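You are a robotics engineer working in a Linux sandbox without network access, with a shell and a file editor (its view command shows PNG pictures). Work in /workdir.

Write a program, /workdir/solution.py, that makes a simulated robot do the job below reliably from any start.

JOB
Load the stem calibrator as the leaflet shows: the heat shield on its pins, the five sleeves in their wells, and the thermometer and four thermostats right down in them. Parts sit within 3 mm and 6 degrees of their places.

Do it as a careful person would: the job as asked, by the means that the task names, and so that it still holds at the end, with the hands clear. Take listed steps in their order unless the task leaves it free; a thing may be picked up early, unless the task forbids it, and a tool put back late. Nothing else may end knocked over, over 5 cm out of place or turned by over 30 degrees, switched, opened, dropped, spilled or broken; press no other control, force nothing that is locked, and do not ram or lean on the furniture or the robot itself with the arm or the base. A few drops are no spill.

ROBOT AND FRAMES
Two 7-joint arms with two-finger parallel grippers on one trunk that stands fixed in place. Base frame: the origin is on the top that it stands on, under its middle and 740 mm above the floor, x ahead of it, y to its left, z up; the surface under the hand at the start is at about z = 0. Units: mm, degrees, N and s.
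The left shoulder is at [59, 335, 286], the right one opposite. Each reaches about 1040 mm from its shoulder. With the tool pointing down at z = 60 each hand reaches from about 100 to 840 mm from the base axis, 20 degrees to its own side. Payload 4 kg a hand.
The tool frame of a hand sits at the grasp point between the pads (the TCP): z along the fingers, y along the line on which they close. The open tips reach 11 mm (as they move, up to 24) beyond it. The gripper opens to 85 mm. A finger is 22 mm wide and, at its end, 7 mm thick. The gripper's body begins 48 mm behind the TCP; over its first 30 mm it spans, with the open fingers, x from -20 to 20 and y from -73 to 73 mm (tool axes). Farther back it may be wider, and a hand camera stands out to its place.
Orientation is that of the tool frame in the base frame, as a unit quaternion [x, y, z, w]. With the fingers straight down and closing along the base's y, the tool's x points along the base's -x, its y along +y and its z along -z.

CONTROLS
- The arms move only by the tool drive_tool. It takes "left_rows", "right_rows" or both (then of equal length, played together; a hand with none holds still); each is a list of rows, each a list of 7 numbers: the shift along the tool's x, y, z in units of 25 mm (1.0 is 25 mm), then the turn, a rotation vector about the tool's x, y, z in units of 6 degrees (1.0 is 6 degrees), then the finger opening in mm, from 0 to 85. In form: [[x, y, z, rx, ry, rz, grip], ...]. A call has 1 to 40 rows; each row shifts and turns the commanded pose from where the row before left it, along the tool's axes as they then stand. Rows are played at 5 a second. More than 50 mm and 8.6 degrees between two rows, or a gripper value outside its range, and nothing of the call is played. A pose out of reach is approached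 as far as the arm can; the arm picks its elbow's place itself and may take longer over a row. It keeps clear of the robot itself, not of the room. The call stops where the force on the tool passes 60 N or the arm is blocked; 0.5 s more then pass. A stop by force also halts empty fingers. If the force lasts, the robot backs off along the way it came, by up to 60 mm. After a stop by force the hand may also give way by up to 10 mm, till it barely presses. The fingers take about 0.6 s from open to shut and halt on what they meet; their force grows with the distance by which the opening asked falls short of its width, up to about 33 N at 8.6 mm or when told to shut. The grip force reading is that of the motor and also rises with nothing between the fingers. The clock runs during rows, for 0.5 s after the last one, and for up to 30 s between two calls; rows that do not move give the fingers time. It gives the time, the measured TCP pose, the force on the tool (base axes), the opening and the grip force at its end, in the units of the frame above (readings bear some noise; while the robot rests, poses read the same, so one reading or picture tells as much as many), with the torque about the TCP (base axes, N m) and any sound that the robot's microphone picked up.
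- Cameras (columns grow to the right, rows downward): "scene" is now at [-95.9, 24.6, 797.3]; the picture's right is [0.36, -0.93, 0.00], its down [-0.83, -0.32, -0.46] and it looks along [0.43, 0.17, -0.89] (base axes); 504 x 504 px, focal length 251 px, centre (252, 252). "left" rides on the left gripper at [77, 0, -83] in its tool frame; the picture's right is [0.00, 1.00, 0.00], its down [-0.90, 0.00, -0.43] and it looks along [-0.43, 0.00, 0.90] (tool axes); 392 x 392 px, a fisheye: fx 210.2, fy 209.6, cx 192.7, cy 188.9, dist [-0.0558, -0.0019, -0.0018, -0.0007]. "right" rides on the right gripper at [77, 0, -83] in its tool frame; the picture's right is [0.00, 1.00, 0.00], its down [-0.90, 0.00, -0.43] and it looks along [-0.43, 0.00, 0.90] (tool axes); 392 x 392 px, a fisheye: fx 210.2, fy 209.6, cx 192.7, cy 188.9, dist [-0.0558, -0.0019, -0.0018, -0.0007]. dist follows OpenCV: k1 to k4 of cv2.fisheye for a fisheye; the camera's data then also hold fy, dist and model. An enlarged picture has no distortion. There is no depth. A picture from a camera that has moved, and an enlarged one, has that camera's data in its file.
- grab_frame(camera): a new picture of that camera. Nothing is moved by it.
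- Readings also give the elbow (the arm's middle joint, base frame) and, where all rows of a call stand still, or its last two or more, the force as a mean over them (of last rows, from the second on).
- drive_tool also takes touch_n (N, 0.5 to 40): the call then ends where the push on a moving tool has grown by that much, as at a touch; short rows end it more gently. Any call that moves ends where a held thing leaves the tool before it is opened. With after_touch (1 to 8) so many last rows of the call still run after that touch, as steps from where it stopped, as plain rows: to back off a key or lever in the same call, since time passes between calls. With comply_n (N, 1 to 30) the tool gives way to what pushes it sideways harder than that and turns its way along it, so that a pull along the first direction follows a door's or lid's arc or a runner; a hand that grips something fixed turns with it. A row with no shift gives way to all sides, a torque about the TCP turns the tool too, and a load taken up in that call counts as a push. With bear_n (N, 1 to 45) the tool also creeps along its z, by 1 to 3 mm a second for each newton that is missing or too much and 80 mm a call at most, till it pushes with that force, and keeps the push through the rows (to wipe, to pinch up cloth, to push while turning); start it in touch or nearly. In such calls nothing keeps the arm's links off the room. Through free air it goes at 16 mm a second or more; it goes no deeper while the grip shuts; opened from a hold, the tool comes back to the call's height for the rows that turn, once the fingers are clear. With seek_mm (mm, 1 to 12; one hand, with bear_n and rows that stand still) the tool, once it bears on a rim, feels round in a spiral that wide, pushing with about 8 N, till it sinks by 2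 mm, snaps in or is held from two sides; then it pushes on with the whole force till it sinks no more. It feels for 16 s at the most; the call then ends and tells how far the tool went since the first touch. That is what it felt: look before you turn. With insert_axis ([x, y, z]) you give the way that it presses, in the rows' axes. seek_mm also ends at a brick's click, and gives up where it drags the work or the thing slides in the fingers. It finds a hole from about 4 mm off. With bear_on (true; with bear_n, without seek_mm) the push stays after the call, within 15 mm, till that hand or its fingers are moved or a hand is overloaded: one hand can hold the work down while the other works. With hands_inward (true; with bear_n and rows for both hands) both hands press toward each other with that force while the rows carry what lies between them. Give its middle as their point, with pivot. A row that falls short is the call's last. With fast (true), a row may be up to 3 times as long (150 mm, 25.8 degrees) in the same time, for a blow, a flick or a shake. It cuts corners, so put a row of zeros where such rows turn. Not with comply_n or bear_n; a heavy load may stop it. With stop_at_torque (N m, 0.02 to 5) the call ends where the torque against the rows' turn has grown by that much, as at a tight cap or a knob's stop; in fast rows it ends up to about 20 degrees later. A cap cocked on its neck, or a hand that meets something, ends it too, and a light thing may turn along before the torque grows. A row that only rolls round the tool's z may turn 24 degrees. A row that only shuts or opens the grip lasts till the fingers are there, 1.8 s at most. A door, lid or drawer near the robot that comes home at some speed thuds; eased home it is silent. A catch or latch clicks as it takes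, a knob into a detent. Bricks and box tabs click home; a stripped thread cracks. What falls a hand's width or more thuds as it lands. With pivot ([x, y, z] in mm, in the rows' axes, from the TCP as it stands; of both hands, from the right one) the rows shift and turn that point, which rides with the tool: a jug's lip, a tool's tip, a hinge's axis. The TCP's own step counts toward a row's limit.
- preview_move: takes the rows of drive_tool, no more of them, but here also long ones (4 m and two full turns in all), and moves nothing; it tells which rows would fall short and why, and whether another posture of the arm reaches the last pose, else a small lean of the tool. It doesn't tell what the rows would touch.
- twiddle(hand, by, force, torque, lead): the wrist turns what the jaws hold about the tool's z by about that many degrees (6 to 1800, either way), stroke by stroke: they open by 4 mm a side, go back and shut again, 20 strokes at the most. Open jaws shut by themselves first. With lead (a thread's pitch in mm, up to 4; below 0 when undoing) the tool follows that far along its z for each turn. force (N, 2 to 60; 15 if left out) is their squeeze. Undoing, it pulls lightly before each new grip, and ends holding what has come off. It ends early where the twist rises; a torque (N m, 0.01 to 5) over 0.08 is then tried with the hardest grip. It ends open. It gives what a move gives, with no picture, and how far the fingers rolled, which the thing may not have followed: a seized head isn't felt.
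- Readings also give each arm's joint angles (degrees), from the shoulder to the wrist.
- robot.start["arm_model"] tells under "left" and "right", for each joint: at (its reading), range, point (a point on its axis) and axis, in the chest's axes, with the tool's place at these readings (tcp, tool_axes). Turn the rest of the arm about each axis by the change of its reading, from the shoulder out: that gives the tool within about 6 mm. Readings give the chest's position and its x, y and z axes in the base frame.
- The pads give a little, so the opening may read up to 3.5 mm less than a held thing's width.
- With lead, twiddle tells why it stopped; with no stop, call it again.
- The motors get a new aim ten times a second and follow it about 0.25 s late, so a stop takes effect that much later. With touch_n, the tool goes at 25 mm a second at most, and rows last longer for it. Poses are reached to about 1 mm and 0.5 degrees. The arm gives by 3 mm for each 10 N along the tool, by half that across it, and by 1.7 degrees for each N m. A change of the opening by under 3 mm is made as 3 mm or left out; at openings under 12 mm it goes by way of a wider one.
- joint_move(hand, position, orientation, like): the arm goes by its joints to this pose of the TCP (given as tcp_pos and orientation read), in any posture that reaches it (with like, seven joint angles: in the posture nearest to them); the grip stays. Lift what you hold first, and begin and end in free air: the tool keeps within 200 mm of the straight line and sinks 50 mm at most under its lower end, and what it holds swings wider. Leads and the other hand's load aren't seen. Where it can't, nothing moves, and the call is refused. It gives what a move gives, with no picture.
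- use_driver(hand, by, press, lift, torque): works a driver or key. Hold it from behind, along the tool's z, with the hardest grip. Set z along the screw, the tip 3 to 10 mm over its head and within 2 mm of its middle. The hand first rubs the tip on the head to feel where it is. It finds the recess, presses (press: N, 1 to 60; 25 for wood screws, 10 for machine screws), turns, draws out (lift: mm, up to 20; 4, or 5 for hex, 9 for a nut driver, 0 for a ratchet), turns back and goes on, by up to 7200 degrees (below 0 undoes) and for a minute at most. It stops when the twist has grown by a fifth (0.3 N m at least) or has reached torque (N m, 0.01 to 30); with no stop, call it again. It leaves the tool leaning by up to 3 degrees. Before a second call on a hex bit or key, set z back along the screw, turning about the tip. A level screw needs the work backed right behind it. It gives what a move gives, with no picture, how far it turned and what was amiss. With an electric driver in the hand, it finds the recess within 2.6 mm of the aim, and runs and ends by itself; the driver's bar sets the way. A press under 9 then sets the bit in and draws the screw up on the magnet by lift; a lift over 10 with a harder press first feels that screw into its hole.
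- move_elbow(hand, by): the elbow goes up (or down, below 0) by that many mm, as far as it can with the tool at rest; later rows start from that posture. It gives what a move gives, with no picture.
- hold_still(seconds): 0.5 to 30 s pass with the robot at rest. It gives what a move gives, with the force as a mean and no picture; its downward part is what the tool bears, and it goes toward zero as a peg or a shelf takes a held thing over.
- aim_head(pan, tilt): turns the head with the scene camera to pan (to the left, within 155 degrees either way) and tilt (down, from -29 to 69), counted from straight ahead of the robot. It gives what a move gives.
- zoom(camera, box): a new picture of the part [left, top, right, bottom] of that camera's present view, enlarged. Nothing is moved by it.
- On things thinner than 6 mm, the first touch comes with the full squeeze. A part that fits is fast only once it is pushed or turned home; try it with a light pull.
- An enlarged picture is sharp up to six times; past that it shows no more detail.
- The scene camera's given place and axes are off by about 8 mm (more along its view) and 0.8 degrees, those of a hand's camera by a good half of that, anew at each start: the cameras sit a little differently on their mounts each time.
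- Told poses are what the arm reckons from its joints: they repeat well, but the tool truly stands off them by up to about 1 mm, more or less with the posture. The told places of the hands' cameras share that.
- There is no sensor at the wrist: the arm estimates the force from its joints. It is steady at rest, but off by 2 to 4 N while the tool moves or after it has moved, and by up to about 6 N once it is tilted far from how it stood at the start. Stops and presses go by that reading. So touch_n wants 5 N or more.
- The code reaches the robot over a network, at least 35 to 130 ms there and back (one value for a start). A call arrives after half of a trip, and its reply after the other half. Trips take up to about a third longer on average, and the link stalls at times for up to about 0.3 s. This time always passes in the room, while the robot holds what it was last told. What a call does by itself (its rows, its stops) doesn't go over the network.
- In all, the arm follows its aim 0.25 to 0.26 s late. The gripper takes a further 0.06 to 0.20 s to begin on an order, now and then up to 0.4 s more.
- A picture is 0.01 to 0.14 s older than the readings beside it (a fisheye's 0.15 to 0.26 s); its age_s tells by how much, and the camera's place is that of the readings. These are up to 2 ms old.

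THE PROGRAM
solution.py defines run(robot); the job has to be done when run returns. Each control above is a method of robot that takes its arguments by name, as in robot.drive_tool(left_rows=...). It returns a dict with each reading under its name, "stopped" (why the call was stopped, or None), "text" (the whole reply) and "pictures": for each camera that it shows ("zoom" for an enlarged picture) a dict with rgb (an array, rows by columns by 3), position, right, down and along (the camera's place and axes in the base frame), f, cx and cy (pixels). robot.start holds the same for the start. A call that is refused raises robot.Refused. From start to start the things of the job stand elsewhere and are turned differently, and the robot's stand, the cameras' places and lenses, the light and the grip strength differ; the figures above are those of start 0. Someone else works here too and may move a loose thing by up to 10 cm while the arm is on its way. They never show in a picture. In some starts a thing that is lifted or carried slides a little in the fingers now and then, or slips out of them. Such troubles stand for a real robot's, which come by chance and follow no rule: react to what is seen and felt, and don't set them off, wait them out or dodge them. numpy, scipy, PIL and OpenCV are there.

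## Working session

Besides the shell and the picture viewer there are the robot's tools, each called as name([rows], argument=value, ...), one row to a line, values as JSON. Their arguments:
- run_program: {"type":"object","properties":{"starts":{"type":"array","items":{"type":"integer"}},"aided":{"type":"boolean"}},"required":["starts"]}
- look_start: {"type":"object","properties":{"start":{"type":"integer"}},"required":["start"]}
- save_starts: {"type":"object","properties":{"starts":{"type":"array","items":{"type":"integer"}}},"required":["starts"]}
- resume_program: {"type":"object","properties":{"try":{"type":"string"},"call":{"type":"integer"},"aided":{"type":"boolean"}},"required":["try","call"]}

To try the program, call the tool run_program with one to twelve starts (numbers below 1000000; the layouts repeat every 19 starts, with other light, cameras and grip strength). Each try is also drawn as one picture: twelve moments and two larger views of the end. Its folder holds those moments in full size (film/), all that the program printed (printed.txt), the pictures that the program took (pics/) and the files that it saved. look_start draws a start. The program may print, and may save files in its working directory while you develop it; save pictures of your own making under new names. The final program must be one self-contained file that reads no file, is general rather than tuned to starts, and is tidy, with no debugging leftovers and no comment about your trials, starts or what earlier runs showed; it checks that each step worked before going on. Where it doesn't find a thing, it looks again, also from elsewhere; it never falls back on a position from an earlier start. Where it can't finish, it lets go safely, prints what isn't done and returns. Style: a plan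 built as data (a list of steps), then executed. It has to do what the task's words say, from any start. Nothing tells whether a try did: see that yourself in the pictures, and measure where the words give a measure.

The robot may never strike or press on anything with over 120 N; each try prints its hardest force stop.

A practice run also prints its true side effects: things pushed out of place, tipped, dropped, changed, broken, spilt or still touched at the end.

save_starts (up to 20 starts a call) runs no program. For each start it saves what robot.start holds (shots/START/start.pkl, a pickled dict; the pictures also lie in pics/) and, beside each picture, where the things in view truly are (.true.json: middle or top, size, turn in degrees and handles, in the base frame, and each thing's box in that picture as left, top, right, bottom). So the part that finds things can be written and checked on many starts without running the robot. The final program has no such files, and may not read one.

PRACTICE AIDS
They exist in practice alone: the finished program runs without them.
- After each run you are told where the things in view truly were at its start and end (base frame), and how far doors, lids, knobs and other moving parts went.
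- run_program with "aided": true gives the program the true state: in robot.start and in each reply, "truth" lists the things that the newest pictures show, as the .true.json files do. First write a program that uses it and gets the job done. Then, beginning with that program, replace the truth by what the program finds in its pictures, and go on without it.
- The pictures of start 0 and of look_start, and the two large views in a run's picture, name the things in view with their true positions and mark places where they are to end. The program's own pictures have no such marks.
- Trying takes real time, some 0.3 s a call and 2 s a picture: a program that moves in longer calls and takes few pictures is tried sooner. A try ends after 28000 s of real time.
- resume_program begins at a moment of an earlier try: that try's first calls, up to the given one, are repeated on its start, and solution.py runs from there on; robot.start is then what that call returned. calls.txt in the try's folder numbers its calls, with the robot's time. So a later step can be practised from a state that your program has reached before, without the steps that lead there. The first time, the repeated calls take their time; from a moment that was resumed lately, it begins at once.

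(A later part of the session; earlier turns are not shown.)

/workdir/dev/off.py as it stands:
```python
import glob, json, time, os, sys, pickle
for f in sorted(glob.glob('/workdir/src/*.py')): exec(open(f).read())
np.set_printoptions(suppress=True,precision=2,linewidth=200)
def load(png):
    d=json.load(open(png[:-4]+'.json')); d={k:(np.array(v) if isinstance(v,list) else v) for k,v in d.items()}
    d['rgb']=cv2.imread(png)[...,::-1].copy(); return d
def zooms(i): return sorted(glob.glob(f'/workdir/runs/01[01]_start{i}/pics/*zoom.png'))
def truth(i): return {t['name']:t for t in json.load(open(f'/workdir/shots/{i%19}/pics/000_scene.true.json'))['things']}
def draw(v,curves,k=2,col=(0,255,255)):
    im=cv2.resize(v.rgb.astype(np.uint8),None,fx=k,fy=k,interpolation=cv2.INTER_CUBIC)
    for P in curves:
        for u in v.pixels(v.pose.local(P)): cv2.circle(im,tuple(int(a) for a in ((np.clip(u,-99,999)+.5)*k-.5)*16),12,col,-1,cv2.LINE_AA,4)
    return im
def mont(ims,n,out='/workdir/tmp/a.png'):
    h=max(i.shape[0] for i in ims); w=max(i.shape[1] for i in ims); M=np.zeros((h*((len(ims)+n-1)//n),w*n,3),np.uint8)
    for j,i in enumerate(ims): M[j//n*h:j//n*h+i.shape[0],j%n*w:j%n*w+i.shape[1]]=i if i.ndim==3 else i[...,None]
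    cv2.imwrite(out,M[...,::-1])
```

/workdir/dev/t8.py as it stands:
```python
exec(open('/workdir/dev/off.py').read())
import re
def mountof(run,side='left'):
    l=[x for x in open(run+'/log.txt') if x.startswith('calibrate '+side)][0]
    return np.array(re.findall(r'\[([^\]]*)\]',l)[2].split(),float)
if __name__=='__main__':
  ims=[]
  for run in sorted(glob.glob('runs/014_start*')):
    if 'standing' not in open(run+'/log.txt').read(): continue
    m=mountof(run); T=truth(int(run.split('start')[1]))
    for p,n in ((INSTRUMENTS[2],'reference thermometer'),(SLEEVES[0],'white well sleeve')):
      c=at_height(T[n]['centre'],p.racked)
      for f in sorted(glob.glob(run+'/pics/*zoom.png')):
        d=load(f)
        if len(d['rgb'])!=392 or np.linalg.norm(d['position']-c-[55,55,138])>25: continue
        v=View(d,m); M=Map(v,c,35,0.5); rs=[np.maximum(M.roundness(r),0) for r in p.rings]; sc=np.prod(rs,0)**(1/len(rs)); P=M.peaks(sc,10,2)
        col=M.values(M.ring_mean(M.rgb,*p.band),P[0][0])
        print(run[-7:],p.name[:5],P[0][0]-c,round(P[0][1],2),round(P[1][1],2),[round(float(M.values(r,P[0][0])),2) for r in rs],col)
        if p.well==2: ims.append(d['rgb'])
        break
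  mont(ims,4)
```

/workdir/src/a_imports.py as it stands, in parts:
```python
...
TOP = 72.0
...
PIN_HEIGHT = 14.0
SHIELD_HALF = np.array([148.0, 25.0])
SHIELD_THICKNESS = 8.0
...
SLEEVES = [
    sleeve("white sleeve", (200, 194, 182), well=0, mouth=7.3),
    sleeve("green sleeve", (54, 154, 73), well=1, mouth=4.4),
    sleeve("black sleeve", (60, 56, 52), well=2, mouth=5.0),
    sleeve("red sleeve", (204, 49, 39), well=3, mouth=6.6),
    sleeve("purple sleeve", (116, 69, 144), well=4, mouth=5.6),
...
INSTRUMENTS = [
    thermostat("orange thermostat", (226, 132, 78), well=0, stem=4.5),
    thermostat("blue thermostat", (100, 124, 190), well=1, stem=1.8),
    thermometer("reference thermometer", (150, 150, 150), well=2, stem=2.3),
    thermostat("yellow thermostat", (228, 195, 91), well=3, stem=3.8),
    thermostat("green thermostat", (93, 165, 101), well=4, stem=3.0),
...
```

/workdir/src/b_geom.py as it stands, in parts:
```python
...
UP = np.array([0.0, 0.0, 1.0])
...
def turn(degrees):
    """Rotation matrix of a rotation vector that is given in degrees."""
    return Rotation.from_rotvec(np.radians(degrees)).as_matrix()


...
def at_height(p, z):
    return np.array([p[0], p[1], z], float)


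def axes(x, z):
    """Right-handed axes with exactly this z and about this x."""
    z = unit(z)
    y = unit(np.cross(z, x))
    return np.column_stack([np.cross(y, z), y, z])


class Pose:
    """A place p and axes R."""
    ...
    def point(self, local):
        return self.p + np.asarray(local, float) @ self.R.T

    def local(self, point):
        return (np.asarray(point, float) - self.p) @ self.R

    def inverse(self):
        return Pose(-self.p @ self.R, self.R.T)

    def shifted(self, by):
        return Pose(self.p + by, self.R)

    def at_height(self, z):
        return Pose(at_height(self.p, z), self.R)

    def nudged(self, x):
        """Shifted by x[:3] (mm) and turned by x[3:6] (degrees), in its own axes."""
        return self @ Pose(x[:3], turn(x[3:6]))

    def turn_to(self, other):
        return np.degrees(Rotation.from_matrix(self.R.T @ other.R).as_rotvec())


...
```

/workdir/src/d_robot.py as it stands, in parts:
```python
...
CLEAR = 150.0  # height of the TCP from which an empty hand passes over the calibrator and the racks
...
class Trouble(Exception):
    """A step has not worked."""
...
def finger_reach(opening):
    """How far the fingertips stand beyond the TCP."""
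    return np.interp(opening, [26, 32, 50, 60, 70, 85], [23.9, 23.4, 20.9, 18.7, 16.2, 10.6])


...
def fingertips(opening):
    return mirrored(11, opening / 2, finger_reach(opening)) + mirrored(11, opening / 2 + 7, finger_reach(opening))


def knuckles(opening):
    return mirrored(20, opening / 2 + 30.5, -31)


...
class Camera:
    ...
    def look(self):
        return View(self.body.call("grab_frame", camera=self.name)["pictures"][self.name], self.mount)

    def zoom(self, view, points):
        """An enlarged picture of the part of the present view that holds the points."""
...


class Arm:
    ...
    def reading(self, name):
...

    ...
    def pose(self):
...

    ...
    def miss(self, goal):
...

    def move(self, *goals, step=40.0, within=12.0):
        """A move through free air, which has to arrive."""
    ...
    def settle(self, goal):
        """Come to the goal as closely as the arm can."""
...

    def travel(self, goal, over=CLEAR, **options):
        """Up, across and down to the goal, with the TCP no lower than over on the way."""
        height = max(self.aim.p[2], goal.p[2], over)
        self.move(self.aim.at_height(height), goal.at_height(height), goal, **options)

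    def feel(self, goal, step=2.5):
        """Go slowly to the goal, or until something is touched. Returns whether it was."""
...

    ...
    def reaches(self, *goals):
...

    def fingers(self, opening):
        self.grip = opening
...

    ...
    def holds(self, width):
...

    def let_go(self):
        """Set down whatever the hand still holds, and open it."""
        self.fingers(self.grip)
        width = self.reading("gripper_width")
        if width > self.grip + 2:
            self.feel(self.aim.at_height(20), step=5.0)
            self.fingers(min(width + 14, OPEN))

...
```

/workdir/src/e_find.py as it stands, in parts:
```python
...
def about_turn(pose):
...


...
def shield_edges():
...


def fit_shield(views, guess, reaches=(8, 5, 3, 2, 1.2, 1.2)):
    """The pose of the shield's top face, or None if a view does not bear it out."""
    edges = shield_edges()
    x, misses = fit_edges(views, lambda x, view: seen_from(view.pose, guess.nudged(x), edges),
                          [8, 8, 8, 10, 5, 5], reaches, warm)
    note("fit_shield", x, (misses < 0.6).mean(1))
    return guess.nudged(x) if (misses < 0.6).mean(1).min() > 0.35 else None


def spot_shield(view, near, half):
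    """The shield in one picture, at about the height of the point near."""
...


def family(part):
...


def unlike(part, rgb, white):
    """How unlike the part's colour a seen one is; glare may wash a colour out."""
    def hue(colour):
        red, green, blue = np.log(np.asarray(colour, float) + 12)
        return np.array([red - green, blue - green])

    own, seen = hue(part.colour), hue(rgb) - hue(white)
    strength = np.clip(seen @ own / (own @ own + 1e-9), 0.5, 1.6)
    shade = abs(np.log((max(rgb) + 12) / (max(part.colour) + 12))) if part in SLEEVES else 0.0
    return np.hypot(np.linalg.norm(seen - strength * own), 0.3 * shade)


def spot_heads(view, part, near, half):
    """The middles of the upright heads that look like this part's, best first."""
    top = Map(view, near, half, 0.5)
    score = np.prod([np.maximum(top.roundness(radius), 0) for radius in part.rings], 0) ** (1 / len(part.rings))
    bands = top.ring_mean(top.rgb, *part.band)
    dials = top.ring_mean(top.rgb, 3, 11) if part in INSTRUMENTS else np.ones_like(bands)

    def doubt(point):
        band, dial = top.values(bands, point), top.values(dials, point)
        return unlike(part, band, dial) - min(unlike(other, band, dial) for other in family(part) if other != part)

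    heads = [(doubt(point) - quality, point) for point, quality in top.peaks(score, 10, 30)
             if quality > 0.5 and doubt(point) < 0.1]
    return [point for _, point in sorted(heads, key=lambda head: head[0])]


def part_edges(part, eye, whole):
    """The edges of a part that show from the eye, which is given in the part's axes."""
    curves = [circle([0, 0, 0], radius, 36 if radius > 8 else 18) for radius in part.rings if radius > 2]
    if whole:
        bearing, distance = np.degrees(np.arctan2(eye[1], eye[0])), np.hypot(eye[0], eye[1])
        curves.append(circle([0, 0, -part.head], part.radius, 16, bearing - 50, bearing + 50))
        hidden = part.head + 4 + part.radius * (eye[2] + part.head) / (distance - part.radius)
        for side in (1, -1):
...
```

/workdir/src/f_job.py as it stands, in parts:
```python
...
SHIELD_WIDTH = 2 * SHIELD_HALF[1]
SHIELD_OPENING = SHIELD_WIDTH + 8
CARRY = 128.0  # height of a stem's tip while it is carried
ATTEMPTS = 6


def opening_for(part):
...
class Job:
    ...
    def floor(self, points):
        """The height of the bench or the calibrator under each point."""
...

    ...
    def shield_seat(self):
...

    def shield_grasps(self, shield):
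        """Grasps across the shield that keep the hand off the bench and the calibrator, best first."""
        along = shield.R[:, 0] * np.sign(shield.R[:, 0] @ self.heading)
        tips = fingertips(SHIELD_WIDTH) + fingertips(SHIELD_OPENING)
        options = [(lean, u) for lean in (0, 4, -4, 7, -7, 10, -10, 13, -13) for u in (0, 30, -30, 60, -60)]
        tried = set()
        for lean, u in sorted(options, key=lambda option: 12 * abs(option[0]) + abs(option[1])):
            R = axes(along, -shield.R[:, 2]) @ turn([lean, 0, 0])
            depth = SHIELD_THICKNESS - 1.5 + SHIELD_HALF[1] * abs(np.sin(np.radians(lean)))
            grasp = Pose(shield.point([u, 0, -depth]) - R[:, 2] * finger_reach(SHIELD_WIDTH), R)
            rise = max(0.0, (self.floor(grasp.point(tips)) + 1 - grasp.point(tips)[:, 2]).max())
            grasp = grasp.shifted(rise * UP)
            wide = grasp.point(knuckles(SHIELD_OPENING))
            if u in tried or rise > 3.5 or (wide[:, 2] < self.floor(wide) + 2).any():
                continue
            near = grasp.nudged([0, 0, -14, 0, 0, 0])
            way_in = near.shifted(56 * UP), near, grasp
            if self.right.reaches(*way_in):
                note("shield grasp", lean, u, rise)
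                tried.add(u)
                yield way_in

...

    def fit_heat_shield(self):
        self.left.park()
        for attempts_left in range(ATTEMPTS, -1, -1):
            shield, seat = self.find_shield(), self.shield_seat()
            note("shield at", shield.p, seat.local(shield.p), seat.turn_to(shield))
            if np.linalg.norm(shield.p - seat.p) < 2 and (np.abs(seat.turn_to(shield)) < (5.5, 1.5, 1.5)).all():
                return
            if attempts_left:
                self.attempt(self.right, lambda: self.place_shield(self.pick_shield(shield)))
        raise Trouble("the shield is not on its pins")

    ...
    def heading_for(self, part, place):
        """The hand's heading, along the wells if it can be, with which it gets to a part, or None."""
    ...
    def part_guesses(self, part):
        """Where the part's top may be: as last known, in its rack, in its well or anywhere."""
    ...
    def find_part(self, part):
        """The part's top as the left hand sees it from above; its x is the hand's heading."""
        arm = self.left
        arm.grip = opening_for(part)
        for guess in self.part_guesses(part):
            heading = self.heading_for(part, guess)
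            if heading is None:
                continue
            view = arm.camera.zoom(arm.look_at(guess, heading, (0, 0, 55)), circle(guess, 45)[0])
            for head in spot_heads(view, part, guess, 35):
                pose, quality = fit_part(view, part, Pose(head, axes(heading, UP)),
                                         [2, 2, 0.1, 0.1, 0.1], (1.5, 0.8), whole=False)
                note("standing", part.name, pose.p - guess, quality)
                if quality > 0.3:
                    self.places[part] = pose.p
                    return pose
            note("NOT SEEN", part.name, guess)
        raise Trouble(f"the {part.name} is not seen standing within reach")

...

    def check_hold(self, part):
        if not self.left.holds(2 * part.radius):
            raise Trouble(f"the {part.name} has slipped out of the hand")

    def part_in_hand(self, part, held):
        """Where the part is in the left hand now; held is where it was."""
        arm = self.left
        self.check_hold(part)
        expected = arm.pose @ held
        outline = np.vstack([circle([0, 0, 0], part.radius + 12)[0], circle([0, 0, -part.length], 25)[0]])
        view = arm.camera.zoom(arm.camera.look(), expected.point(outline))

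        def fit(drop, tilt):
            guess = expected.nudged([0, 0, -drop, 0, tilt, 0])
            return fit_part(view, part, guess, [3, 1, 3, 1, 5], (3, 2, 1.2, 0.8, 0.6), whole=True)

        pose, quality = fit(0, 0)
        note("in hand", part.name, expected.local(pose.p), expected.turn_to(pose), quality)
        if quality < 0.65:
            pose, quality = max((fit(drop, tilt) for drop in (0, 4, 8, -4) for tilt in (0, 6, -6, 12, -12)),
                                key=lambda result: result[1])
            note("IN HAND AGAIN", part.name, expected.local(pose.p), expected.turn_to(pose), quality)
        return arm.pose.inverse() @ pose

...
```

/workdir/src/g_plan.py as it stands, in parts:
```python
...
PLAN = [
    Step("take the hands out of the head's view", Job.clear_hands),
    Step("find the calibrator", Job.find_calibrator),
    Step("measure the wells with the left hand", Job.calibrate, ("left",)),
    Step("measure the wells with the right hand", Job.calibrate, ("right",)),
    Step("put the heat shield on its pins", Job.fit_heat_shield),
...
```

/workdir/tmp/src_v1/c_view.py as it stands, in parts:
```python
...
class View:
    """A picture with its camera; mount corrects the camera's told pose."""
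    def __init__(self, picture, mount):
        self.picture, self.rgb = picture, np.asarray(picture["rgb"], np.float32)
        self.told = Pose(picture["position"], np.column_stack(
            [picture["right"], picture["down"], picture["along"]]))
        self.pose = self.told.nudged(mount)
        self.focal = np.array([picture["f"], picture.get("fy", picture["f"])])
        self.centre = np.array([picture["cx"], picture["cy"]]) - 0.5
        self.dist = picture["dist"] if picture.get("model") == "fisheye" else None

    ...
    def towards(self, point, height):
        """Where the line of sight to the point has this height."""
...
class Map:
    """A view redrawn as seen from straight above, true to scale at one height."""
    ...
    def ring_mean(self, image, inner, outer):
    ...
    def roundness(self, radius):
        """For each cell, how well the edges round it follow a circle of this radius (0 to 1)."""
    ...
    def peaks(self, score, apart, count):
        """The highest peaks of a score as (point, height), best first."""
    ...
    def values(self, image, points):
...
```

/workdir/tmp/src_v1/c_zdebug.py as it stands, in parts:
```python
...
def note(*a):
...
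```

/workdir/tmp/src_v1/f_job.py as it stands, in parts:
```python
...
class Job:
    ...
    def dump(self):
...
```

```bash
cd /workdir && cat > dev/t12.py <<'E'
exec(open('/workdir/dev/off.py').read())
exec(open('/workdir/dev/t8.py').read().split("if __name__")[0].split("\n",1)[1])
def tname(T,p): return [k for k in T if k.split()[0]==p.name.split()[0] and k.split()[-1]==p.name.split()[-1]][0]
def cands(v,p,c,half):
    top=Map(v,c,half,0.5); rs=[np.maximum(top.roundness(r),0) for r in p.rings]; sc=np.prod(rs,0)**(1/len(rs))
    bands=top.ring_mean(top.rgb,*p.band); dials=top.ring_mean(top.rgb,3,11); inner=top.ring_mean(top.rgb,2.5,4.5)
    out=[]
    for pt,q in top.peaks(sc,10,30):
        if q<.35: break
        b,d,i=(top.values(m,pt) for m in (bands,dials,inner)); w=d if p in INSTRUMENTS else np.ones(3)
        doubt=unlike(p,b,w)-min(unlike(o,b,w) for o in family(p) if o!=p)
        out.append(dict(pt=pt,q=q,rs=[float(top.values(r,pt)) for r in rs],b=b,d=d,i=i,doubt=doubt,un=unlike(p,b,w)))
    return out
D=[]
def add(kind,k,v,T,c,half,seats=()):
    for p in SLEEVES+INSTRUMENTS:
        true=[at_height(T[tname(T,p)]['centre'],p.racked)]
        for cd in cands(v,p,at_height(c,p.racked),half):
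            cd.update(kind=kind,k=k,part=p.name,true=min(np.linalg.norm(cd['pt']-t) for t in true)<(24 if kind=='scene' else 5)); D.append(cd)
for i in range(19):
    T=truth(i); z=zooms(i)
    for j in (2,3):
        v=View(load(z[j]),np.zeros(6)); add('scene',i,v,T,v.towards(v.pose.point(UP),80),160)
for run in sorted(glob.glob('runs/014_start*'))+['runs/017_start2']:
    if 'standing' not in open(run+'/log.txt').read(): continue
    m=mountof(run); k=int(run.split('start')[1]); T=truth(k); Z=[load(f) for f in sorted(glob.glob(run+'/pics/*zoom.png'))]
    for d in Z:
        if len(d['rgb'])==504 and d['f']>600 and '017' not in run:
            v=View(d,np.zeros(6)); add('scene',k,v,T,v.towards(v.pose.point(UP),80),160)
    for p in SLEEVES+INSTRUMENTS:
        c=at_height(T[tname(T,p)]['centre'],p.racked)
        for d in Z:
            if len(d['rgb'])==392 and np.linalg.norm(d['position']-c-[55,55,138])<20: add('hand',k,View(d,m),T,c,35); break
pickle.dump(D,open('tmp/cands.pkl','wb'))
E
python3 dev/t12.py && cat > dev/t13.py <<'E'
import pickle,numpy as np
np.set_printoptions(suppress=True,precision=2,linewidth=220)
D=pickle.load(open('/workdir/tmp/cands.pkl','rb'))
def chroma(c): l=np.log(c+12); return np.hypot(l[0]-l[1],l[2]-l[1])
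for kind in ('scene','hand'):
  for name in dict.fromkeys(d['part'] for d in D):
    A=[d for d in D if d['kind']==kind and d['part']==name]
    T=[d for d in A if d['true'] and d['q']>.45 and d['doubt']<.1]; F=[d for d in A if not d['true'] and d['doubt']<.1 and d['q']>.45]
    f=lambda L,g: np.percentile([g(d) for d in L],[0,5,50,95,100]) if L else None
    print(kind,name[:12],len(T),len(F),'q',f(T,lambda d:d['q'])[:3],'F',np.sort([d['q'] for d in F])[::-1][:4], 'un',f(T,lambda d:d['un'])[-1].round(2))
    if 'sleeve' not in name:
        print('      dial chroma',f(T,lambda d:chroma(d['d']))[-1].round(2),'bright',f(T,lambda d:d['d'].mean())[0].round(),'inner/dial',f(T,lambda d:d['i'].mean()/d['d'].mean())[0].round(2),'minring',f(T,lambda d:min(d['rs']))[:2],
          '| F', [(round(chroma(d['d']),2),int(d['d'].mean()),round(d['i'].mean()/d['d'].mean(),2)) for d in sorted(F,key=lambda d:-d['q'])[:4]])
E
python3 dev/t13.py | sed 's/np.float32//g;s/np.float64//g'
```

```text
Traceback (most recent call last):
  File "/workdir/dev/t13.py", line 10, in <module>
    print(kind,name[:12],len(T),len(F),'q',f(T,lambda d:d['q'])[:3],'F',np.sort([d['q'] for d in F])[::-1][:4], 'un',f(T,lambda d:d['un'])[-1].round(2))
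                                           ~~~~~~~~~~~~~~~~~~~~^^^^
TypeError: 'NoneType' object is not subscriptable
```

```bash
cd /workdir && python3 - <<'E'
import pickle,numpy as np
D=pickle.load(open('/workdir/tmp/cands.pkl','rb'))
print(len(D)); 
from collections import Counter
print(Counter((d['kind'],d['true']) for d in D))
for d in D[:6]: print(d['part'],d['pt'],d['q'],d['doubt'],d['true'])
E
grep -n "def spot_heads" -A18 src/e_find.py | head -30; head -c 400 runs/010_start0/pics/008_zoom.json
```

```text
1279
Counter({('hand', np.False_): 652, ('scene', np.False_): 515, ('hand', np.True_): 86, ('scene', np.True_): 26})
orange thermostat [431.23824629 258.47862241 104.        ] 0.46567606925964355 -0.04760152501062265 False
blue thermostat [431.23824629 258.47862241 104.        ] 0.46567606925964355 0.08592325168518955 False
yellow thermostat [431.23824629 258.47862241 104.        ] 0.46567606925964355 0.2002094700996052 False
green thermostat [431.23824629 258.47862241 104.        ] 0.46567606925964355 0.3829970034211849 False
green sleeve [140.23824629  -2.52137759  77.        ] 0.3675946295261383 0.4671231446120322 False
black sleeve [140.23824629  -2.52137759  77.        ] 0.3654782474040985 0.14817991438857492 False
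109:def spot_heads(view, part, near, half):
110-    """The middles of the upright heads that look like this part's, best first."""
111-    top = Map(view, near, half, 0.5)
112-    score = np.prod([np.maximum(top.roundness(radius), 0) for radius in part.rings], 0) ** (1 / len(part.rings))
113-    bands = top.ring_mean(top.rgb, *part.band)
114-    dials = top.ring_mean(top.rgb, 3, 11) if part in INSTRUMENTS else np.ones_like(bands)
115-
116-    def doubt(point):
117-        band, dial = top.values(bands, point), top.values(dials, point)
118-        return unlike(part, band, dial) - min(unlike(other, band, dial) for other in family(part) if other != part)
119-
120-    heads = [(doubt(point) - quality, point) for point, quality in top.peaks(score, 10, 30)
121-             if quality > 0.5 and doubt(point) < 0.1]
122-    return [point for _, point in sorted(heads, key=lambda head: head[0])]
123-
124-
125-def part_edges(part, eye, whole):
126-    """The edges of a part that show from the eye, which is given in the part's axes."""
127-    curves = [circle([0, 0, 0], radius, 36 if radius > 8 else 18) for radius in part.rings if radius > 2]
{"position": [-93.0, 18.0, 797.9], "right": [0.259, -0.9659, 0.0], "down": [-0.8525, -0.2286, -0.47], "along": [0.454, 0.1217, -0.8827], "f": 1486.3, "cx": 468.4, "cy": 581.1, "age_s": 0.025}
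```

```bash
cd /workdir && python3 - <<'E'
s=open('dev/t12.py').read()
s=s.replace("v.towards(v.pose.point(UP),80)","mid(v)").replace("D=[]\n","D=[]\ndef mid(v): return v.towards(v.pose.point([*((252-v.centre)/v.focal),1]),60)\n")
open('dev/t12.py','w').write(s)
E
python3 dev/t12.py && python3 dev/t13.py | sed 's/np.float32//g;s/np.float64//g'
```

```text
bash:  3771 Killed                     python3 dev/t12.py
```

```bash
cd /workdir && sed -i 's/dict(pt=pt,q=q,/dict(pt=pt.copy(),q=q,/; s/b=b,d=d,i=i,/b=b.copy(),d=d.copy(),i=i.copy(),/' dev/t12.py && python3 dev/t12.py && python3 dev/t13.py | sed 's/np.float32//g;s/np.float64//g'
```

```text
scene white sleeve 29 6 q [0.5  0.59 0.77] F [0.79 0.78 0.77 0.76] un 0.08
scene green sleeve 32 3 q [0.84 0.85 0.87] F [0.87 0.86 0.85] un 0.09
scene black sleeve 32 5 q [0.65 0.7  0.78] F [0.95 0.73 0.73 0.69] un 0.1
scene red sleeve 32 5 q [0.76 0.77 0.83] F [0.94 0.8  0.79 0.77] un 0.08
scene purple sleev 32 4 q [0.83 0.86 0.89] F [0.92 0.88 0.87 0.86] un 0.09
scene orange therm 27 38 q [0.81 0.83 0.87] F [0.87 0.87 0.7  0.68] un 0.07
      dial chroma 0.11 bright 190.0 inner/dial 1.01 minring [0.73 0.74] | F [((0.0), 241, (1.02)), ((0.01), 243, (1.01)), ((1.12), 87, (0.87)), ((1.18), 82, (0.86))]
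scene blue thermos 27 38 q [0.81 0.84 0.86] F [0.85 0.72 0.7  0.7 ] un 0.07
      dial chroma 0.11 bright 187.0 inner/dial 1.02 minring [0.73 0.74] | F [((0.01), 241, (1.02)), ((0.09), 209, (1.04)), ((0.07), 212, (1.05)), ((1.12), 87, (0.87))]
scene reference th 28 38 q [0.7  0.74 0.83] F [0.65 0.64 0.64 0.64] un 0.08
      dial chroma 0.12 bright 174.0 inner/dial 1.03 minring [0.59 0.73] | F [((1.12), 87, (0.86)), ((1.17), 85, (0.85)), ((1.17), 91, (0.85)), ((1.1), 82, (0.91))]
scene yellow therm 28 2 q [0.82 0.84 0.87] F [0.66 0.6 ] un 0.11
      dial chroma 0.11 bright 187.0 inner/dial 1.02 minring [0.74 0.74] | F [((0.54), 144, (0.51)), ((0.06), 83, (0.49))]
scene green thermo 28 69 q [0.81 0.82 0.87] F [0.64 0.64 0.63 0.62] un 0.1
      dial chroma 0.11 bright 191.0 inner/dial 1.01 minring [0.73 0.77] | F [((0.73), 91, (0.71)), ((0.73), 88, (0.76)), ((0.73), 91, (0.71)), ((1.26), 100, (0.5))]
hand white sleeve 9 0 q [0.7  0.7  0.75] F [] un 0.09
hand green sleeve 9 0 q [0.81 0.82 0.92] F [] un 0.17
hand black sleeve 9 0 q [0.79 0.8  0.91] F [] un 0.15
hand red sleeve 9 0 q [0.91 0.91 0.92] F [] un 0.11
hand purple sleev 9 0 q [0.83 0.83 0.92] F [] un 0.15
hand orange therm 9 8 q [0.85 0.85 0.88] F [0.6  0.55 0.52 0.51] un 0.21
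      dial chroma 0.16 bright 125.0 inner/dial 0.96 minring [0.74 0.74] | F [((0.92), 64, (0.86)), ((0.75), 101, (0.83)), ((0.63), 92, (0.81)), ((0.83), 66, (0.83))]
hand blue thermos 9 9 q [0.85 0.85 0.87] F [0.6  0.55 0.52 0.51] un 0.26
      dial chroma 0.16 bright 126.0 inner/dial 1.02 minring [0.73 0.73] | F [((0.92), 64, (0.86)), ((0.75), 101, (0.83)), ((0.63), 92, (0.81)), ((0.83), 66, (0.83))]
hand reference th 7 17 q [0.77 0.77 0.8 ] F [0.66 0.64 0.63 0.62] un 0.03
      dial chroma 0.17 bright 123.0 inner/dial 1.02 minring [0.72 0.73] | F [((0.98), 62, (0.84)), ((0.79), 100, (0.8)), ((0.09), 45, (0.68)), ((0.07), 70, (0.64))]
hand yellow therm 8 5 q [0.87 0.87 0.88] F [0.55 0.51 0.5  0.5 ] un 0.54
      dial chroma 0.16 bright 129.0 inner/dial 1.03 minring [0.76 0.77] | F [((0.48), 98, (0.73)), ((0.46), 111, (0.75)), ((0.53), 73, (0.71)), ((0.56), 84, (0.77))]
hand green thermo 8 18 q [0.84 0.84 0.87] F [0.65 0.58 0.56 0.55] un 0.26
      dial chroma 0.16 bright 129.0 inner/dial 1.0 minring [0.74 0.74] | F [((0.62), 78, (0.71)), ((0.59), 114, (0.72)), ((1.07), 85, (0.6)), ((0.7), 69, (0.69))]
```

```bash
cd /workdir && cat > dev/t14.py <<'E'
import pickle,numpy as np,json
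np.set_printoptions(suppress=True,precision=2,linewidth=220)
D=pickle.load(open('/workdir/tmp/cands.pkl','rb'))
def chroma(c): l=np.log(c+12); return np.hypot(l[0]-l[1],l[2]-l[1])
def T(k): return {t['name']:t for t in json.load(open(f'/workdir/shots/{k%19}/pics/000_scene.true.json'))['things']}
for d in D:
    if d['true'] or d['doubt']>.1 or d['q']<.48: continue
    if 'sleeve' not in d['part'] and (chroma(d['d'])>.3 or d['i'].mean()<.9*d['d'].mean()): continue
    t=T(d['k']); n=min(t,key=lambda n:np.linalg.norm(np.array(t[n]['centre'][:2])-d['pt'][:2])); dist=np.linalg.norm(np.array(t[n]['centre'][:2])-d['pt'][:2])
    if n.split()[0]==d['part'].split()[0] and n.split()[-1]==d['part'].split()[-1] and dist<35: continue
    print(d['kind'],d['k'],d['part'],round(d['q'],2),round(float(d['doubt']),2),round(float(d['un']),2),n,round(dist),d['b'].round(),d['d'].round())
E
python3 dev/t14.py
```

```text
scene 0 blue thermostat 0.72 0.09 0.16 reference thermometer 17 [245. 245. 239.] [221. 211. 195.]
scene 10 blue thermostat 0.7 0.07 0.14 reference thermometer 10 [242. 247. 246.] [220. 216. 200.]
scene 6 orange thermostat 0.87 -0.22 0.06 green well sleeve 110 [236. 159. 100.] [243. 243. 244.]
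scene 6 black sleeve 0.95 -0.09 0.12 heat shield 146 [94. 91. 85.] [85. 82. 77.]
scene 6 red sleeve 0.94 -0.64 0.05 heat shield 141 [239. 107.  96.] [215.  83.  73.]
scene 6 purple sleeve 0.92 -0.44 0.08 green stem thermostat 106 [161. 120. 189.] [147. 106. 175.]
scene 6 orange thermostat 0.87 -0.26 0.04 green well sleeve 111 [236. 155.  96.] [241. 242. 243.]
scene 6 blue thermostat 0.85 -0.4 0.04 green well sleeve 168 [103. 132. 199.] [241. 242. 243.]
```

```bash
cd /workdir && python3 - <<'E'
def sub(f,a,b):
    s=open(f).read(); assert s.count(a)==1,(f,a,s.count(a)); open(f,'w').write(s.replace(a,b))
def between(f,a,b,new):
    s=open(f).read(); i=s.index(a); j=s.index(b,i); open(f,'w').write(s[:i]+new+s[j:])
between('src/e_find.py','def unlike(','def part_edges','''def hue(colour):
    red, green, blue = np.log(np.asarray(colour, float) + 12)
    return np.array([red - green, blue - green])


def unlike(part, rgb, white):
    """How unlike the part's colour a seen one is; glare may wash a colour out."""
    own, seen = hue(part.colour), hue(rgb) - hue(white)
    strength = np.clip(seen @ own / (own @ own + 1e-9), 0.5, 1.6)
    shade = abs(np.log((max(rgb) + 12) / (max(part.colour) + 12))) if part in SLEEVES else 0.0
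    return np.hypot(np.linalg.norm(seen - strength * own), 0.3 * shade)


def spot_heads(view, part, near, half):
    """The middles of the upright heads that look like this part's, best first."""
    top = Map(view, near, half, 0.5)
    score = np.prod([np.maximum(top.roundness(radius), 0) for radius in part.rings], 0) ** (1 / len(part.rings))
    means = [top.ring_mean(top.rgb, *radii) for radii in (part.band, (3, 11), (2.5, 4.5))]
    heads = []
    for point, quality in top.peaks(score, 10, 30):
        band, dial, middle = (top.values(mean, point) for mean in means)
        if part in SLEEVES:
            shaped, white = quality > 0.5, np.ones(3)
        else:
            plain_dial = np.linalg.norm(hue(dial)) < 0.35 and middle.mean() > 0.9 * dial.mean()
            shaped, white = quality > 0.6 and plain_dial, dial
        doubt = unlike(part, band, white) - min(unlike(other, band, white) for other in family(part) if other != part)
        if shaped and doubt < 0.05:
            heads.append((doubt - quality, point.copy()))
    return [point for _, point in sorted(heads, key=lambda head: head[0])]


''')
sub('src/e_find.py','''def fit_shield(views, guess, reaches=(8, 5, 3, 2, 1.2, 1.2)):
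    """The pose of the shield's top face, or None if a view does not bear it out."""
    edges = shield_edges()
''','''def fit_shield(views, guess, reaches=(8, 5, 3, 2, 1.2, 1.2), hand=None):
    """The pose of the shield's top face, or None if a view does not bear it out.

    What lies behind the pose of a hand that is given counts as hidden.
    """
    edges = shield_edges()
    if hand:
        shown = hand.local(guess.point(edges[0]))[:, 0] > -65
        edges = edges[0][shown], edges[1][shown]
''')
sub('src/d_robot.py','''    def travel(self, goal, over=CLEAR, **options):
        """Up, across and down to the goal, with the TCP no lower than over on the way."""
        height = max(self.aim.p[2], goal.p[2], over)
        self.move(self.aim.at_height(height), goal.at_height(height), goal, **options)
''','''    def route(self, goal):
        """Up, across and down to the goal."""
        height = max(self.aim.p[2], goal.p[2], CLEAR)
        return self.aim.at_height(height), goal.at_height(height), goal

    def travel(self, goal, **options):
        self.move(*self.route(goal), **options)
''')
between('src/f_job.py','    def shield_grasps(','    def fit_heat_shield','''    def shield_route(self, lying):
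        """The shield's way from where it lies to above its pins; it rises beside the calibrator."""
        seat = self.shield_seat()
        over = seat.shifted(45 * UP)
        if lying.p[2] > TOP:
            return [lying.at_height(max(over.p[2], lying.p[2] + 20)), over]
        aside = 115 * np.sign(seat.local(lying.p)[1]) * seat.R[:, 1] + 40 * self.heading
        parallel = seat if seat.R[:, 0] @ lying.R[:, 0] > 0 else about_turn(seat)
        beside = parallel.shifted(aside).at_height(lying.p[2] + 35)
        onward = (beside.p - lying.p) * [1, 1, 0]
        free = lying.shifted(onward * 25 / max(np.linalg.norm(onward), 25) + 35 * UP)
        return [lying.shifted(12 * UP), free, beside, beside.at_height(over.p[2]), over]

    def shield_grasps(self, shield):
        """Ways in to grasps across the shield that keep the hand off everything else, best first."""
        arm = self.right
        along = shield.R[:, 0] * np.sign(shield.R[:, 0] @ self.heading)
        tips = fingertips(SHIELD_WIDTH) + fingertips(SHIELD_OPENING)
        options = [(lean, u) for lean in LEANS for u in GRASP_PLACES]
        tried = set()
        for lean, u in sorted(options, key=lambda option: 12 * abs(option[0]) + abs(option[1])):
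            R = axes(along, -shield.R[:, 2]) @ turn([lean, 0, 0])
            depth = SHIELD_THICKNESS - 1.5 + SHIELD_HALF[1] * abs(np.sin(np.radians(lean)))
            grasp = Pose(shield.point([u, 0, -depth]) - R[:, 2] * finger_reach(SHIELD_WIDTH), R)
            rise = max(0.0, (self.floor(grasp.point(tips)) + 1 - grasp.point(tips)[:, 2]).max())
            grasp = grasp.shifted(rise * UP)
            wide = grasp.point(knuckles(SHIELD_OPENING))
            if u in tried or rise > 3.5 or (wide[:, 2] < self.floor(wide) + 2).any():
                continue
            near = grasp.nudged([0, 0, -14, 0, 0, 0])
            way_in = near.shifted(56 * UP), near, grasp
            way_on = [pose @ shield.inverse() @ grasp for pose in self.shield_route(shield)]
            if arm.reaches(*arm.route(near.at_height(CLEAR + 25)), *way_in, *way_on):
                note("shield grasp", lean, u, rise)
                tried.add(u)
                yield way_in

    def pick_shield(self, shield):
        """Grasp the shield. Returns its pose in the hand."""
        arm = self.right
        for above, near, grasp in self.shield_grasps(shield):
            arm.grip = SHIELD_OPENING
            arm.travel(above)
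            now = fit_shield([arm.camera.look()], shield, (3, 2, 1.2), hand=above)
            if not now or np.linalg.norm(now.p - shield.p) > 2.5:
                raise Trouble("the shield is not where it was")
            if not arm.feel(near, step=5.0):
                arm.settle(near)
                arm.feel(grasp)
            note("shield down", arm.pose.p - grasp.p)
            if arm.miss(grasp)[0] < 2.5 and arm.grasp(SHIELD_WIDTH):
                return arm.pose.inverse() @ shield
            arm.fingers(SHIELD_OPENING)
            arm.move(near, above, step=15.0)
        raise Trouble("the shield cannot be grasped")

    def shield_in_hand(self, held):
        """Where the shield is in the right hand now; held is where it was."""
        arm = self.right
        arm.check_hold(SHIELD_WIDTH, "shield")
        view, expected = arm.camera.look(), arm.pose @ held
        shield = fit_shield([view], expected, hand=arm.pose) or spot_shield(view, expected.p, 200)
        if not shield:
            raise Trouble("the shield is not seen in the hand")
        note("held", held.local((arm.pose.inverse() @ shield).p), held.turn_to(arm.pose.inverse() @ shield))
        return arm.pose.inverse() @ shield

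    def place_shield(self, held):
        """Carry the shield over the calibrator and lower it onto the pins."""
        arm, seat = self.right, self.shield_seat()
        for pose in self.shield_route(arm.pose @ held):
            arm.move(pose @ held.inverse(), step=15.0)
            held = self.shield_in_hand(held)
        for _ in range(4):
            arm.settle(seat.shifted((PIN_HEIGHT + 8) * UP) @ held.inverse())
            held = self.shield_in_hand(held)
            arm.settle(seat.shifted((PIN_HEIGHT + 4) * UP) @ held.inverse())
            arm.feel(arm.aim.shifted(-(PIN_HEIGHT + 8) * UP), step=2.0)
            note("shield placed", seat.local((arm.pose @ held).p), arm.reading("wrist_force"))
            if (arm.pose @ held).p[2] - seat.p[2] < PIN_HEIGHT - 4.5:
                arm.fingers(SHIELD_OPENING + 4)
                self.shield = seat
                return
            arm.move(arm.aim.shifted(15 * UP), step=10.0)
            held = self.shield_in_hand(held)
        raise Trouble("the shield does not go onto its pins")

''')
sub('src/f_job.py','''    def check_hold(self, part):
        if not self.left.holds(2 * part.radius):
            raise Trouble(f"the {part.name} has slipped out of the hand")

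''','')
s=open('src/f_job.py').read().replace('self.check_hold(part)','arm.check_hold(2 * part.radius, part.name)'); open('src/f_job.py','w').write(s)
sub('src/d_robot.py','''    def let_go(self):''','''    def check_hold(self, width, name):
        if not self.holds(width):
            raise Trouble(f"the {name} has slipped out of the {self.side} hand")

    def let_go(self):''')
sub('src/f_job.py','SHIELD_OPENING = SHIELD_WIDTH + 8\n','''SHIELD_OPENING = SHIELD_WIDTH + 8
# Grasps of the shield: the hand's lean across it, and the place along it.
LEANS = (0, 4, -4, 7, -7, 10, -10, 13, -13)
GRASP_PLACES = (0, 30, -30, 60, -60, 90, -90, 120, -120)
''')
sub('src/f_job.py','''        for guess in self.part_guesses(part):
            heading = self.heading_for(part, guess)
            if heading is None:
                continue
''','''        for guess in self.part_guesses(part):
            if self.floor(guess) == TOP:
                guess = self.seat(part)
            heading = self.heading_for(part, guess)
            if heading is None:
                continue
''')
E
cat > dev/x5.py <<'E'

_in = Job.shield_in_hand
def shield_in_hand(self, held):
    h = _in(self, held)
    t = [x for x in self.body.readings["truth"] if x["name"] == "heat shield"]
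    note("   est", (self.right.pose @ h).p, "true", [(x["centre"], x["yaw"], x["tilt"]) for x in t], self.right.reading("grasp_force"), self.right.reading("wrist_force"))
    return h
Job.shield_in_hand = shield_in_hand
PLAN[:] = PLAN[:5]
_run2 = run
def run(robot):
    global GRASP_PLACES
    x = [t for t in robot.start["truth"] if t["name"] == "heat shield"][0]["centre"][0]
    GRASP_PLACES = (120,) if x < 200 else (-120,)
    _run2(robot)
E
dev/build.sh dev/x5.py
```

```text
1110 solution.py
```

run_program(starts=[9,15,18,17], aided=true)

```text
start 9: the program ran to its end; ended at 101 s after 65 calls; force stops 0; side effects: none; picture: runs/023_start9/film.png
truly, at the start (base frame, mm): heat shield middle [210.0, 201.0, 14.0], turned -137.0 degrees; green well sleeve middle [426.0, 244.0, 41.0], turned -135.0 degrees; white well sleeve middle [506.0, 323.0, 41.0], turned -135.0 degrees; red well sleeve middle [466.0, 284.0, 41.0], turned -135.0 degrees; black well sleeve middle [452.0, 337.0, 41.0], turned -135.0 degrees; purple well sleeve middle [412.0, 298.0, 41.0], turned -135.0 degrees; reference thermometer middle [30.0, -152.0, 53.0], turned -135.0 degrees; orange stem thermostat middle [70.0, -112.0, 57.0], turned -135.0 degrees; yellow stem thermostat middle [16.0, -98.0, 57.0], turned -135.0 degrees; blue stem thermostat middle [56.0, -59.0, 57.0], turned -135.0 degrees; green stem thermostat middle [110.0, -73.0, 57.0], turned -135.0 degrees; calibrator leaflet middle [496.0, 22.0, 133.0], turned -147.0 degrees
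truly, at the end (base frame, mm): heat shield middle [262.0, 92.0, 76.0], turned -135.0 degrees; green well sleeve middle [426.0, 244.0, 41.0], turned -135.0 degrees; white well sleeve middle [506.0, 323.0, 41.0], turned -135.0 degrees; red well sleeve middle [466.0, 284.0, 41.0], turned -135.0 degrees; black well sleeve middle [452.0, 337.0, 41.0], turned -135.0 degrees; purple well sleeve middle [412.0, 298.0, 41.0], turned -135.0 degrees; reference thermometer middle [30.0, -152.0, 53.0], turned -135.0 degrees; orange stem thermostat middle [70.0, -112.0, 57.0], turned -135.0 degrees; yellow stem thermostat middle [16.0, -98.0, 57.0], turned -135.0 degrees; blue stem thermostat middle [56.0, -59.0, 57.0], turned -135.0 degrees; green stem thermostat middle [110.0, -73.0, 57.0], turned -135.0 degrees; calibrator leaflet middle [496.0, 22.0, 133.0], turned -147.0 degrees
The calibrator is loaded.

start 15: the program ran to its end; ended at 105 s after 63 calls; force stops 0; side effects: none; picture: runs/023_start15/film.png
truly, at the start (base frame, mm): heat shield middle [186.0, 164.0, 14.0], turned -130.0 degrees; green well sleeve middle [426.0, 244.0, 41.0], turned -135.0 degrees; white well sleeve middle [506.0, 323.0, 41.0], turned -135.0 degrees; red well sleeve middle [466.0, 284.0, 41.0], turned -135.0 degrees; black well sleeve middle [452.0, 337.0, 41.0], turned -135.0 degrees; purple well sleeve middle [412.0, 298.0, 41.0], turned -135.0 degrees; reference thermometer middle [30.0, -152.0, 53.0], turned -135.0 degrees; orange stem thermostat middle [70.0, -112.0, 57.0], turned -135.0 degrees; yellow stem thermostat middle [16.0, -98.0, 57.0], turned -135.0 degrees; blue stem thermostat middle [56.0, -59.0, 57.0], turned -135.0 degrees; green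 stem thermostat middle [110.0, -73.0, 57.0], turned -135.0 degrees; calibrator leaflet middle [510.0, -71.0, 133.0], turned -137.0 degrees
truly, at the end (base frame, mm): heat shield middle [261.0, 92.0, 76.0], turned -135.0 degrees; green well sleeve middle [426.0, 244.0, 41.0], turned -135.0 degrees; white well sleeve middle [506.0, 323.0, 41.0], turned -135.0 degrees; red well sleeve middle [466.0, 284.0, 41.0], turned -135.0 degrees; black well sleeve middle [452.0, 337.0, 41.0], turned -135.0 degrees; purple well sleeve middle [412.0, 298.0, 41.0], turned -135.0 degrees; reference thermometer middle [30.0, -152.0, 53.0], turned -135.0 degrees; orange stem thermostat middle [70.0, -112.0, 57.0], turned -135.0 degrees; yellow stem thermostat middle [16.0, -98.0, 57.0], turned -135.0 degrees; blue stem thermostat middle [56.0, -59.0, 57.0], turned -135.0 degrees; green stem thermostat middle [110.0, -73.0, 57.0], turned -135.0 degrees; calibrator leaflet middle [510.0, -71.0, 133.0], turned -137.0 degrees
The calibrator is loaded.

start 18: the program ran to its end; ended at 104 s after 64 calls; force stops 0; side effects: none; picture: runs/023_start18/film.png
truly, at the start (base frame, mm): heat shield middle [159.0, 197.0, 10.0], turned -154.0 degrees; green well sleeve middle [426.0, 244.0, 41.0], turned -135.0 degrees; white well sleeve middle [506.0, 323.0, 41.0], turned -135.0 degrees; red well sleeve middle [466.0, 284.0, 41.0], turned -135.0 degrees; black well sleeve middle [452.0, 337.0, 41.0], turned -135.0 degrees; purple well sleeve middle [412.0, 298.0, 41.0], turned -135.0 degrees; reference thermometer middle [30.0, -152.0, 53.0], turned -135.0 degrees; orange stem thermostat middle [70.0, -112.0, 57.0], turned -135.0 degrees; yellow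 stem thermostat middle [16.0, -98.0, 57.0], turned -135.0 degrees; blue stem thermostat middle [56.0, -59.0, 57.0], turned -135.0 degrees; green stem thermostat middle [110.0, -73.0, 57.0], turned -135.0 degrees; calibrator leaflet middle [511.0, -30.0, 133.0], turned -119.0 degrees
truly, at the end (base frame, mm): heat shield middle [262.0, 92.0, 76.0], turned -135.0 degrees; green well sleeve middle [426.0, 244.0, 41.0], turned -135.0 degrees; white well sleeve middle [506.0, 323.0, 41.0], turned -135.0 degrees; red well sleeve middle [466.0, 284.0, 41.0], turned -135.0 degrees; black well sleeve middle [452.0, 337.0, 41.0], turned -135.0 degrees; purple well sleeve middle [412.0, 298.0, 41.0], turned -135.0 degrees; reference thermometer middle [30.0, -152.0, 53.0], turned -135.0 degrees; orange stem thermostat middle [70.0, -112.0, 57.0], turned -135.0 degrees; yellow stem thermostat middle [16.0, -98.0, 57.0], turned -135.0 degrees; blue stem thermostat middle [56.0, -59.0, 57.0], turned -135.0 degrees; green stem thermostat middle [110.0, -73.0, 57.0], turned -135.0 degrees; calibrator leaflet middle [511.0, -30.0, 133.0], turned -119.0 degrees
The calibrator is loaded.

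start 17: the program ran to its end; ended at 100 s after 64 calls; force stops 0; side effects: none; picture: runs/023_start17/film.png
truly, at the start (base frame, mm): heat shield middle [232.0, 222.0, 14.0], turned -142.0 degrees; green well sleeve middle [426.0, 244.0, 41.0], turned -135.0 degrees; white well sleeve middle [506.0, 323.0, 41.0], turned -135.0 degrees; red well sleeve middle [466.0, 284.0, 41.0], turned -135.0 degrees; black well sleeve middle [452.0, 337.0, 41.0], turned -135.0 degrees; purple well sleeve middle [412.0, 298.0, 41.0], turned -135.0 degrees; reference thermometer middle [30.0, -152.0, 53.0], turned -135.0 degrees; orange stem thermostat middle [70.0, -112.0, 57.0], turned -135.0 degrees; yellow stem thermostat middle [16.0, -98.0, 57.0], turned -135.0 degrees; blue stem thermostat middle [56.0, -59.0, 57.0], turned -135.0 degrees; green stem thermostat middle [110.0, -73.0, 57.0], turned -135.0 degrees; calibrator leaflet middle [531.0, 3.0, 133.0], turned -128.0 degrees
truly, at the end (base frame, mm): heat shield middle [262.0, 92.0, 76.0], turned -135.0 degrees; green well sleeve middle [426.0, 244.0, 41.0], turned -135.0 degrees; white well sleeve middle [506.0, 323.0, 41.0], turned -135.0 degrees; red well sleeve middle [466.0, 284.0, 41.0], turned -135.0 degrees; black well sleeve middle [452.0, 337.0, 41.0], turned -135.0 degrees; purple well sleeve middle [412.0, 298.0, 41.0], turned -135.0 degrees; reference thermometer middle [30.0, -152.0, 53.0], turned -135.0 degrees; orange stem thermostat middle [70.0, -112.0, 57.0], turned -135.0 degrees; yellow stem thermostat middle [16.0, -98.0, 57.0], turned -135.0 degrees; blue stem thermostat middle [56.0, -59.0, 57.0], turned -135.0 degrees; green stem thermostat middle [110.0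, -73.0, 57.0], turned -135.0 degrees; calibrator leaflet middle [531.0, 3.0, 133.0], turned -128.0 degrees
The calibrator is loaded.
```

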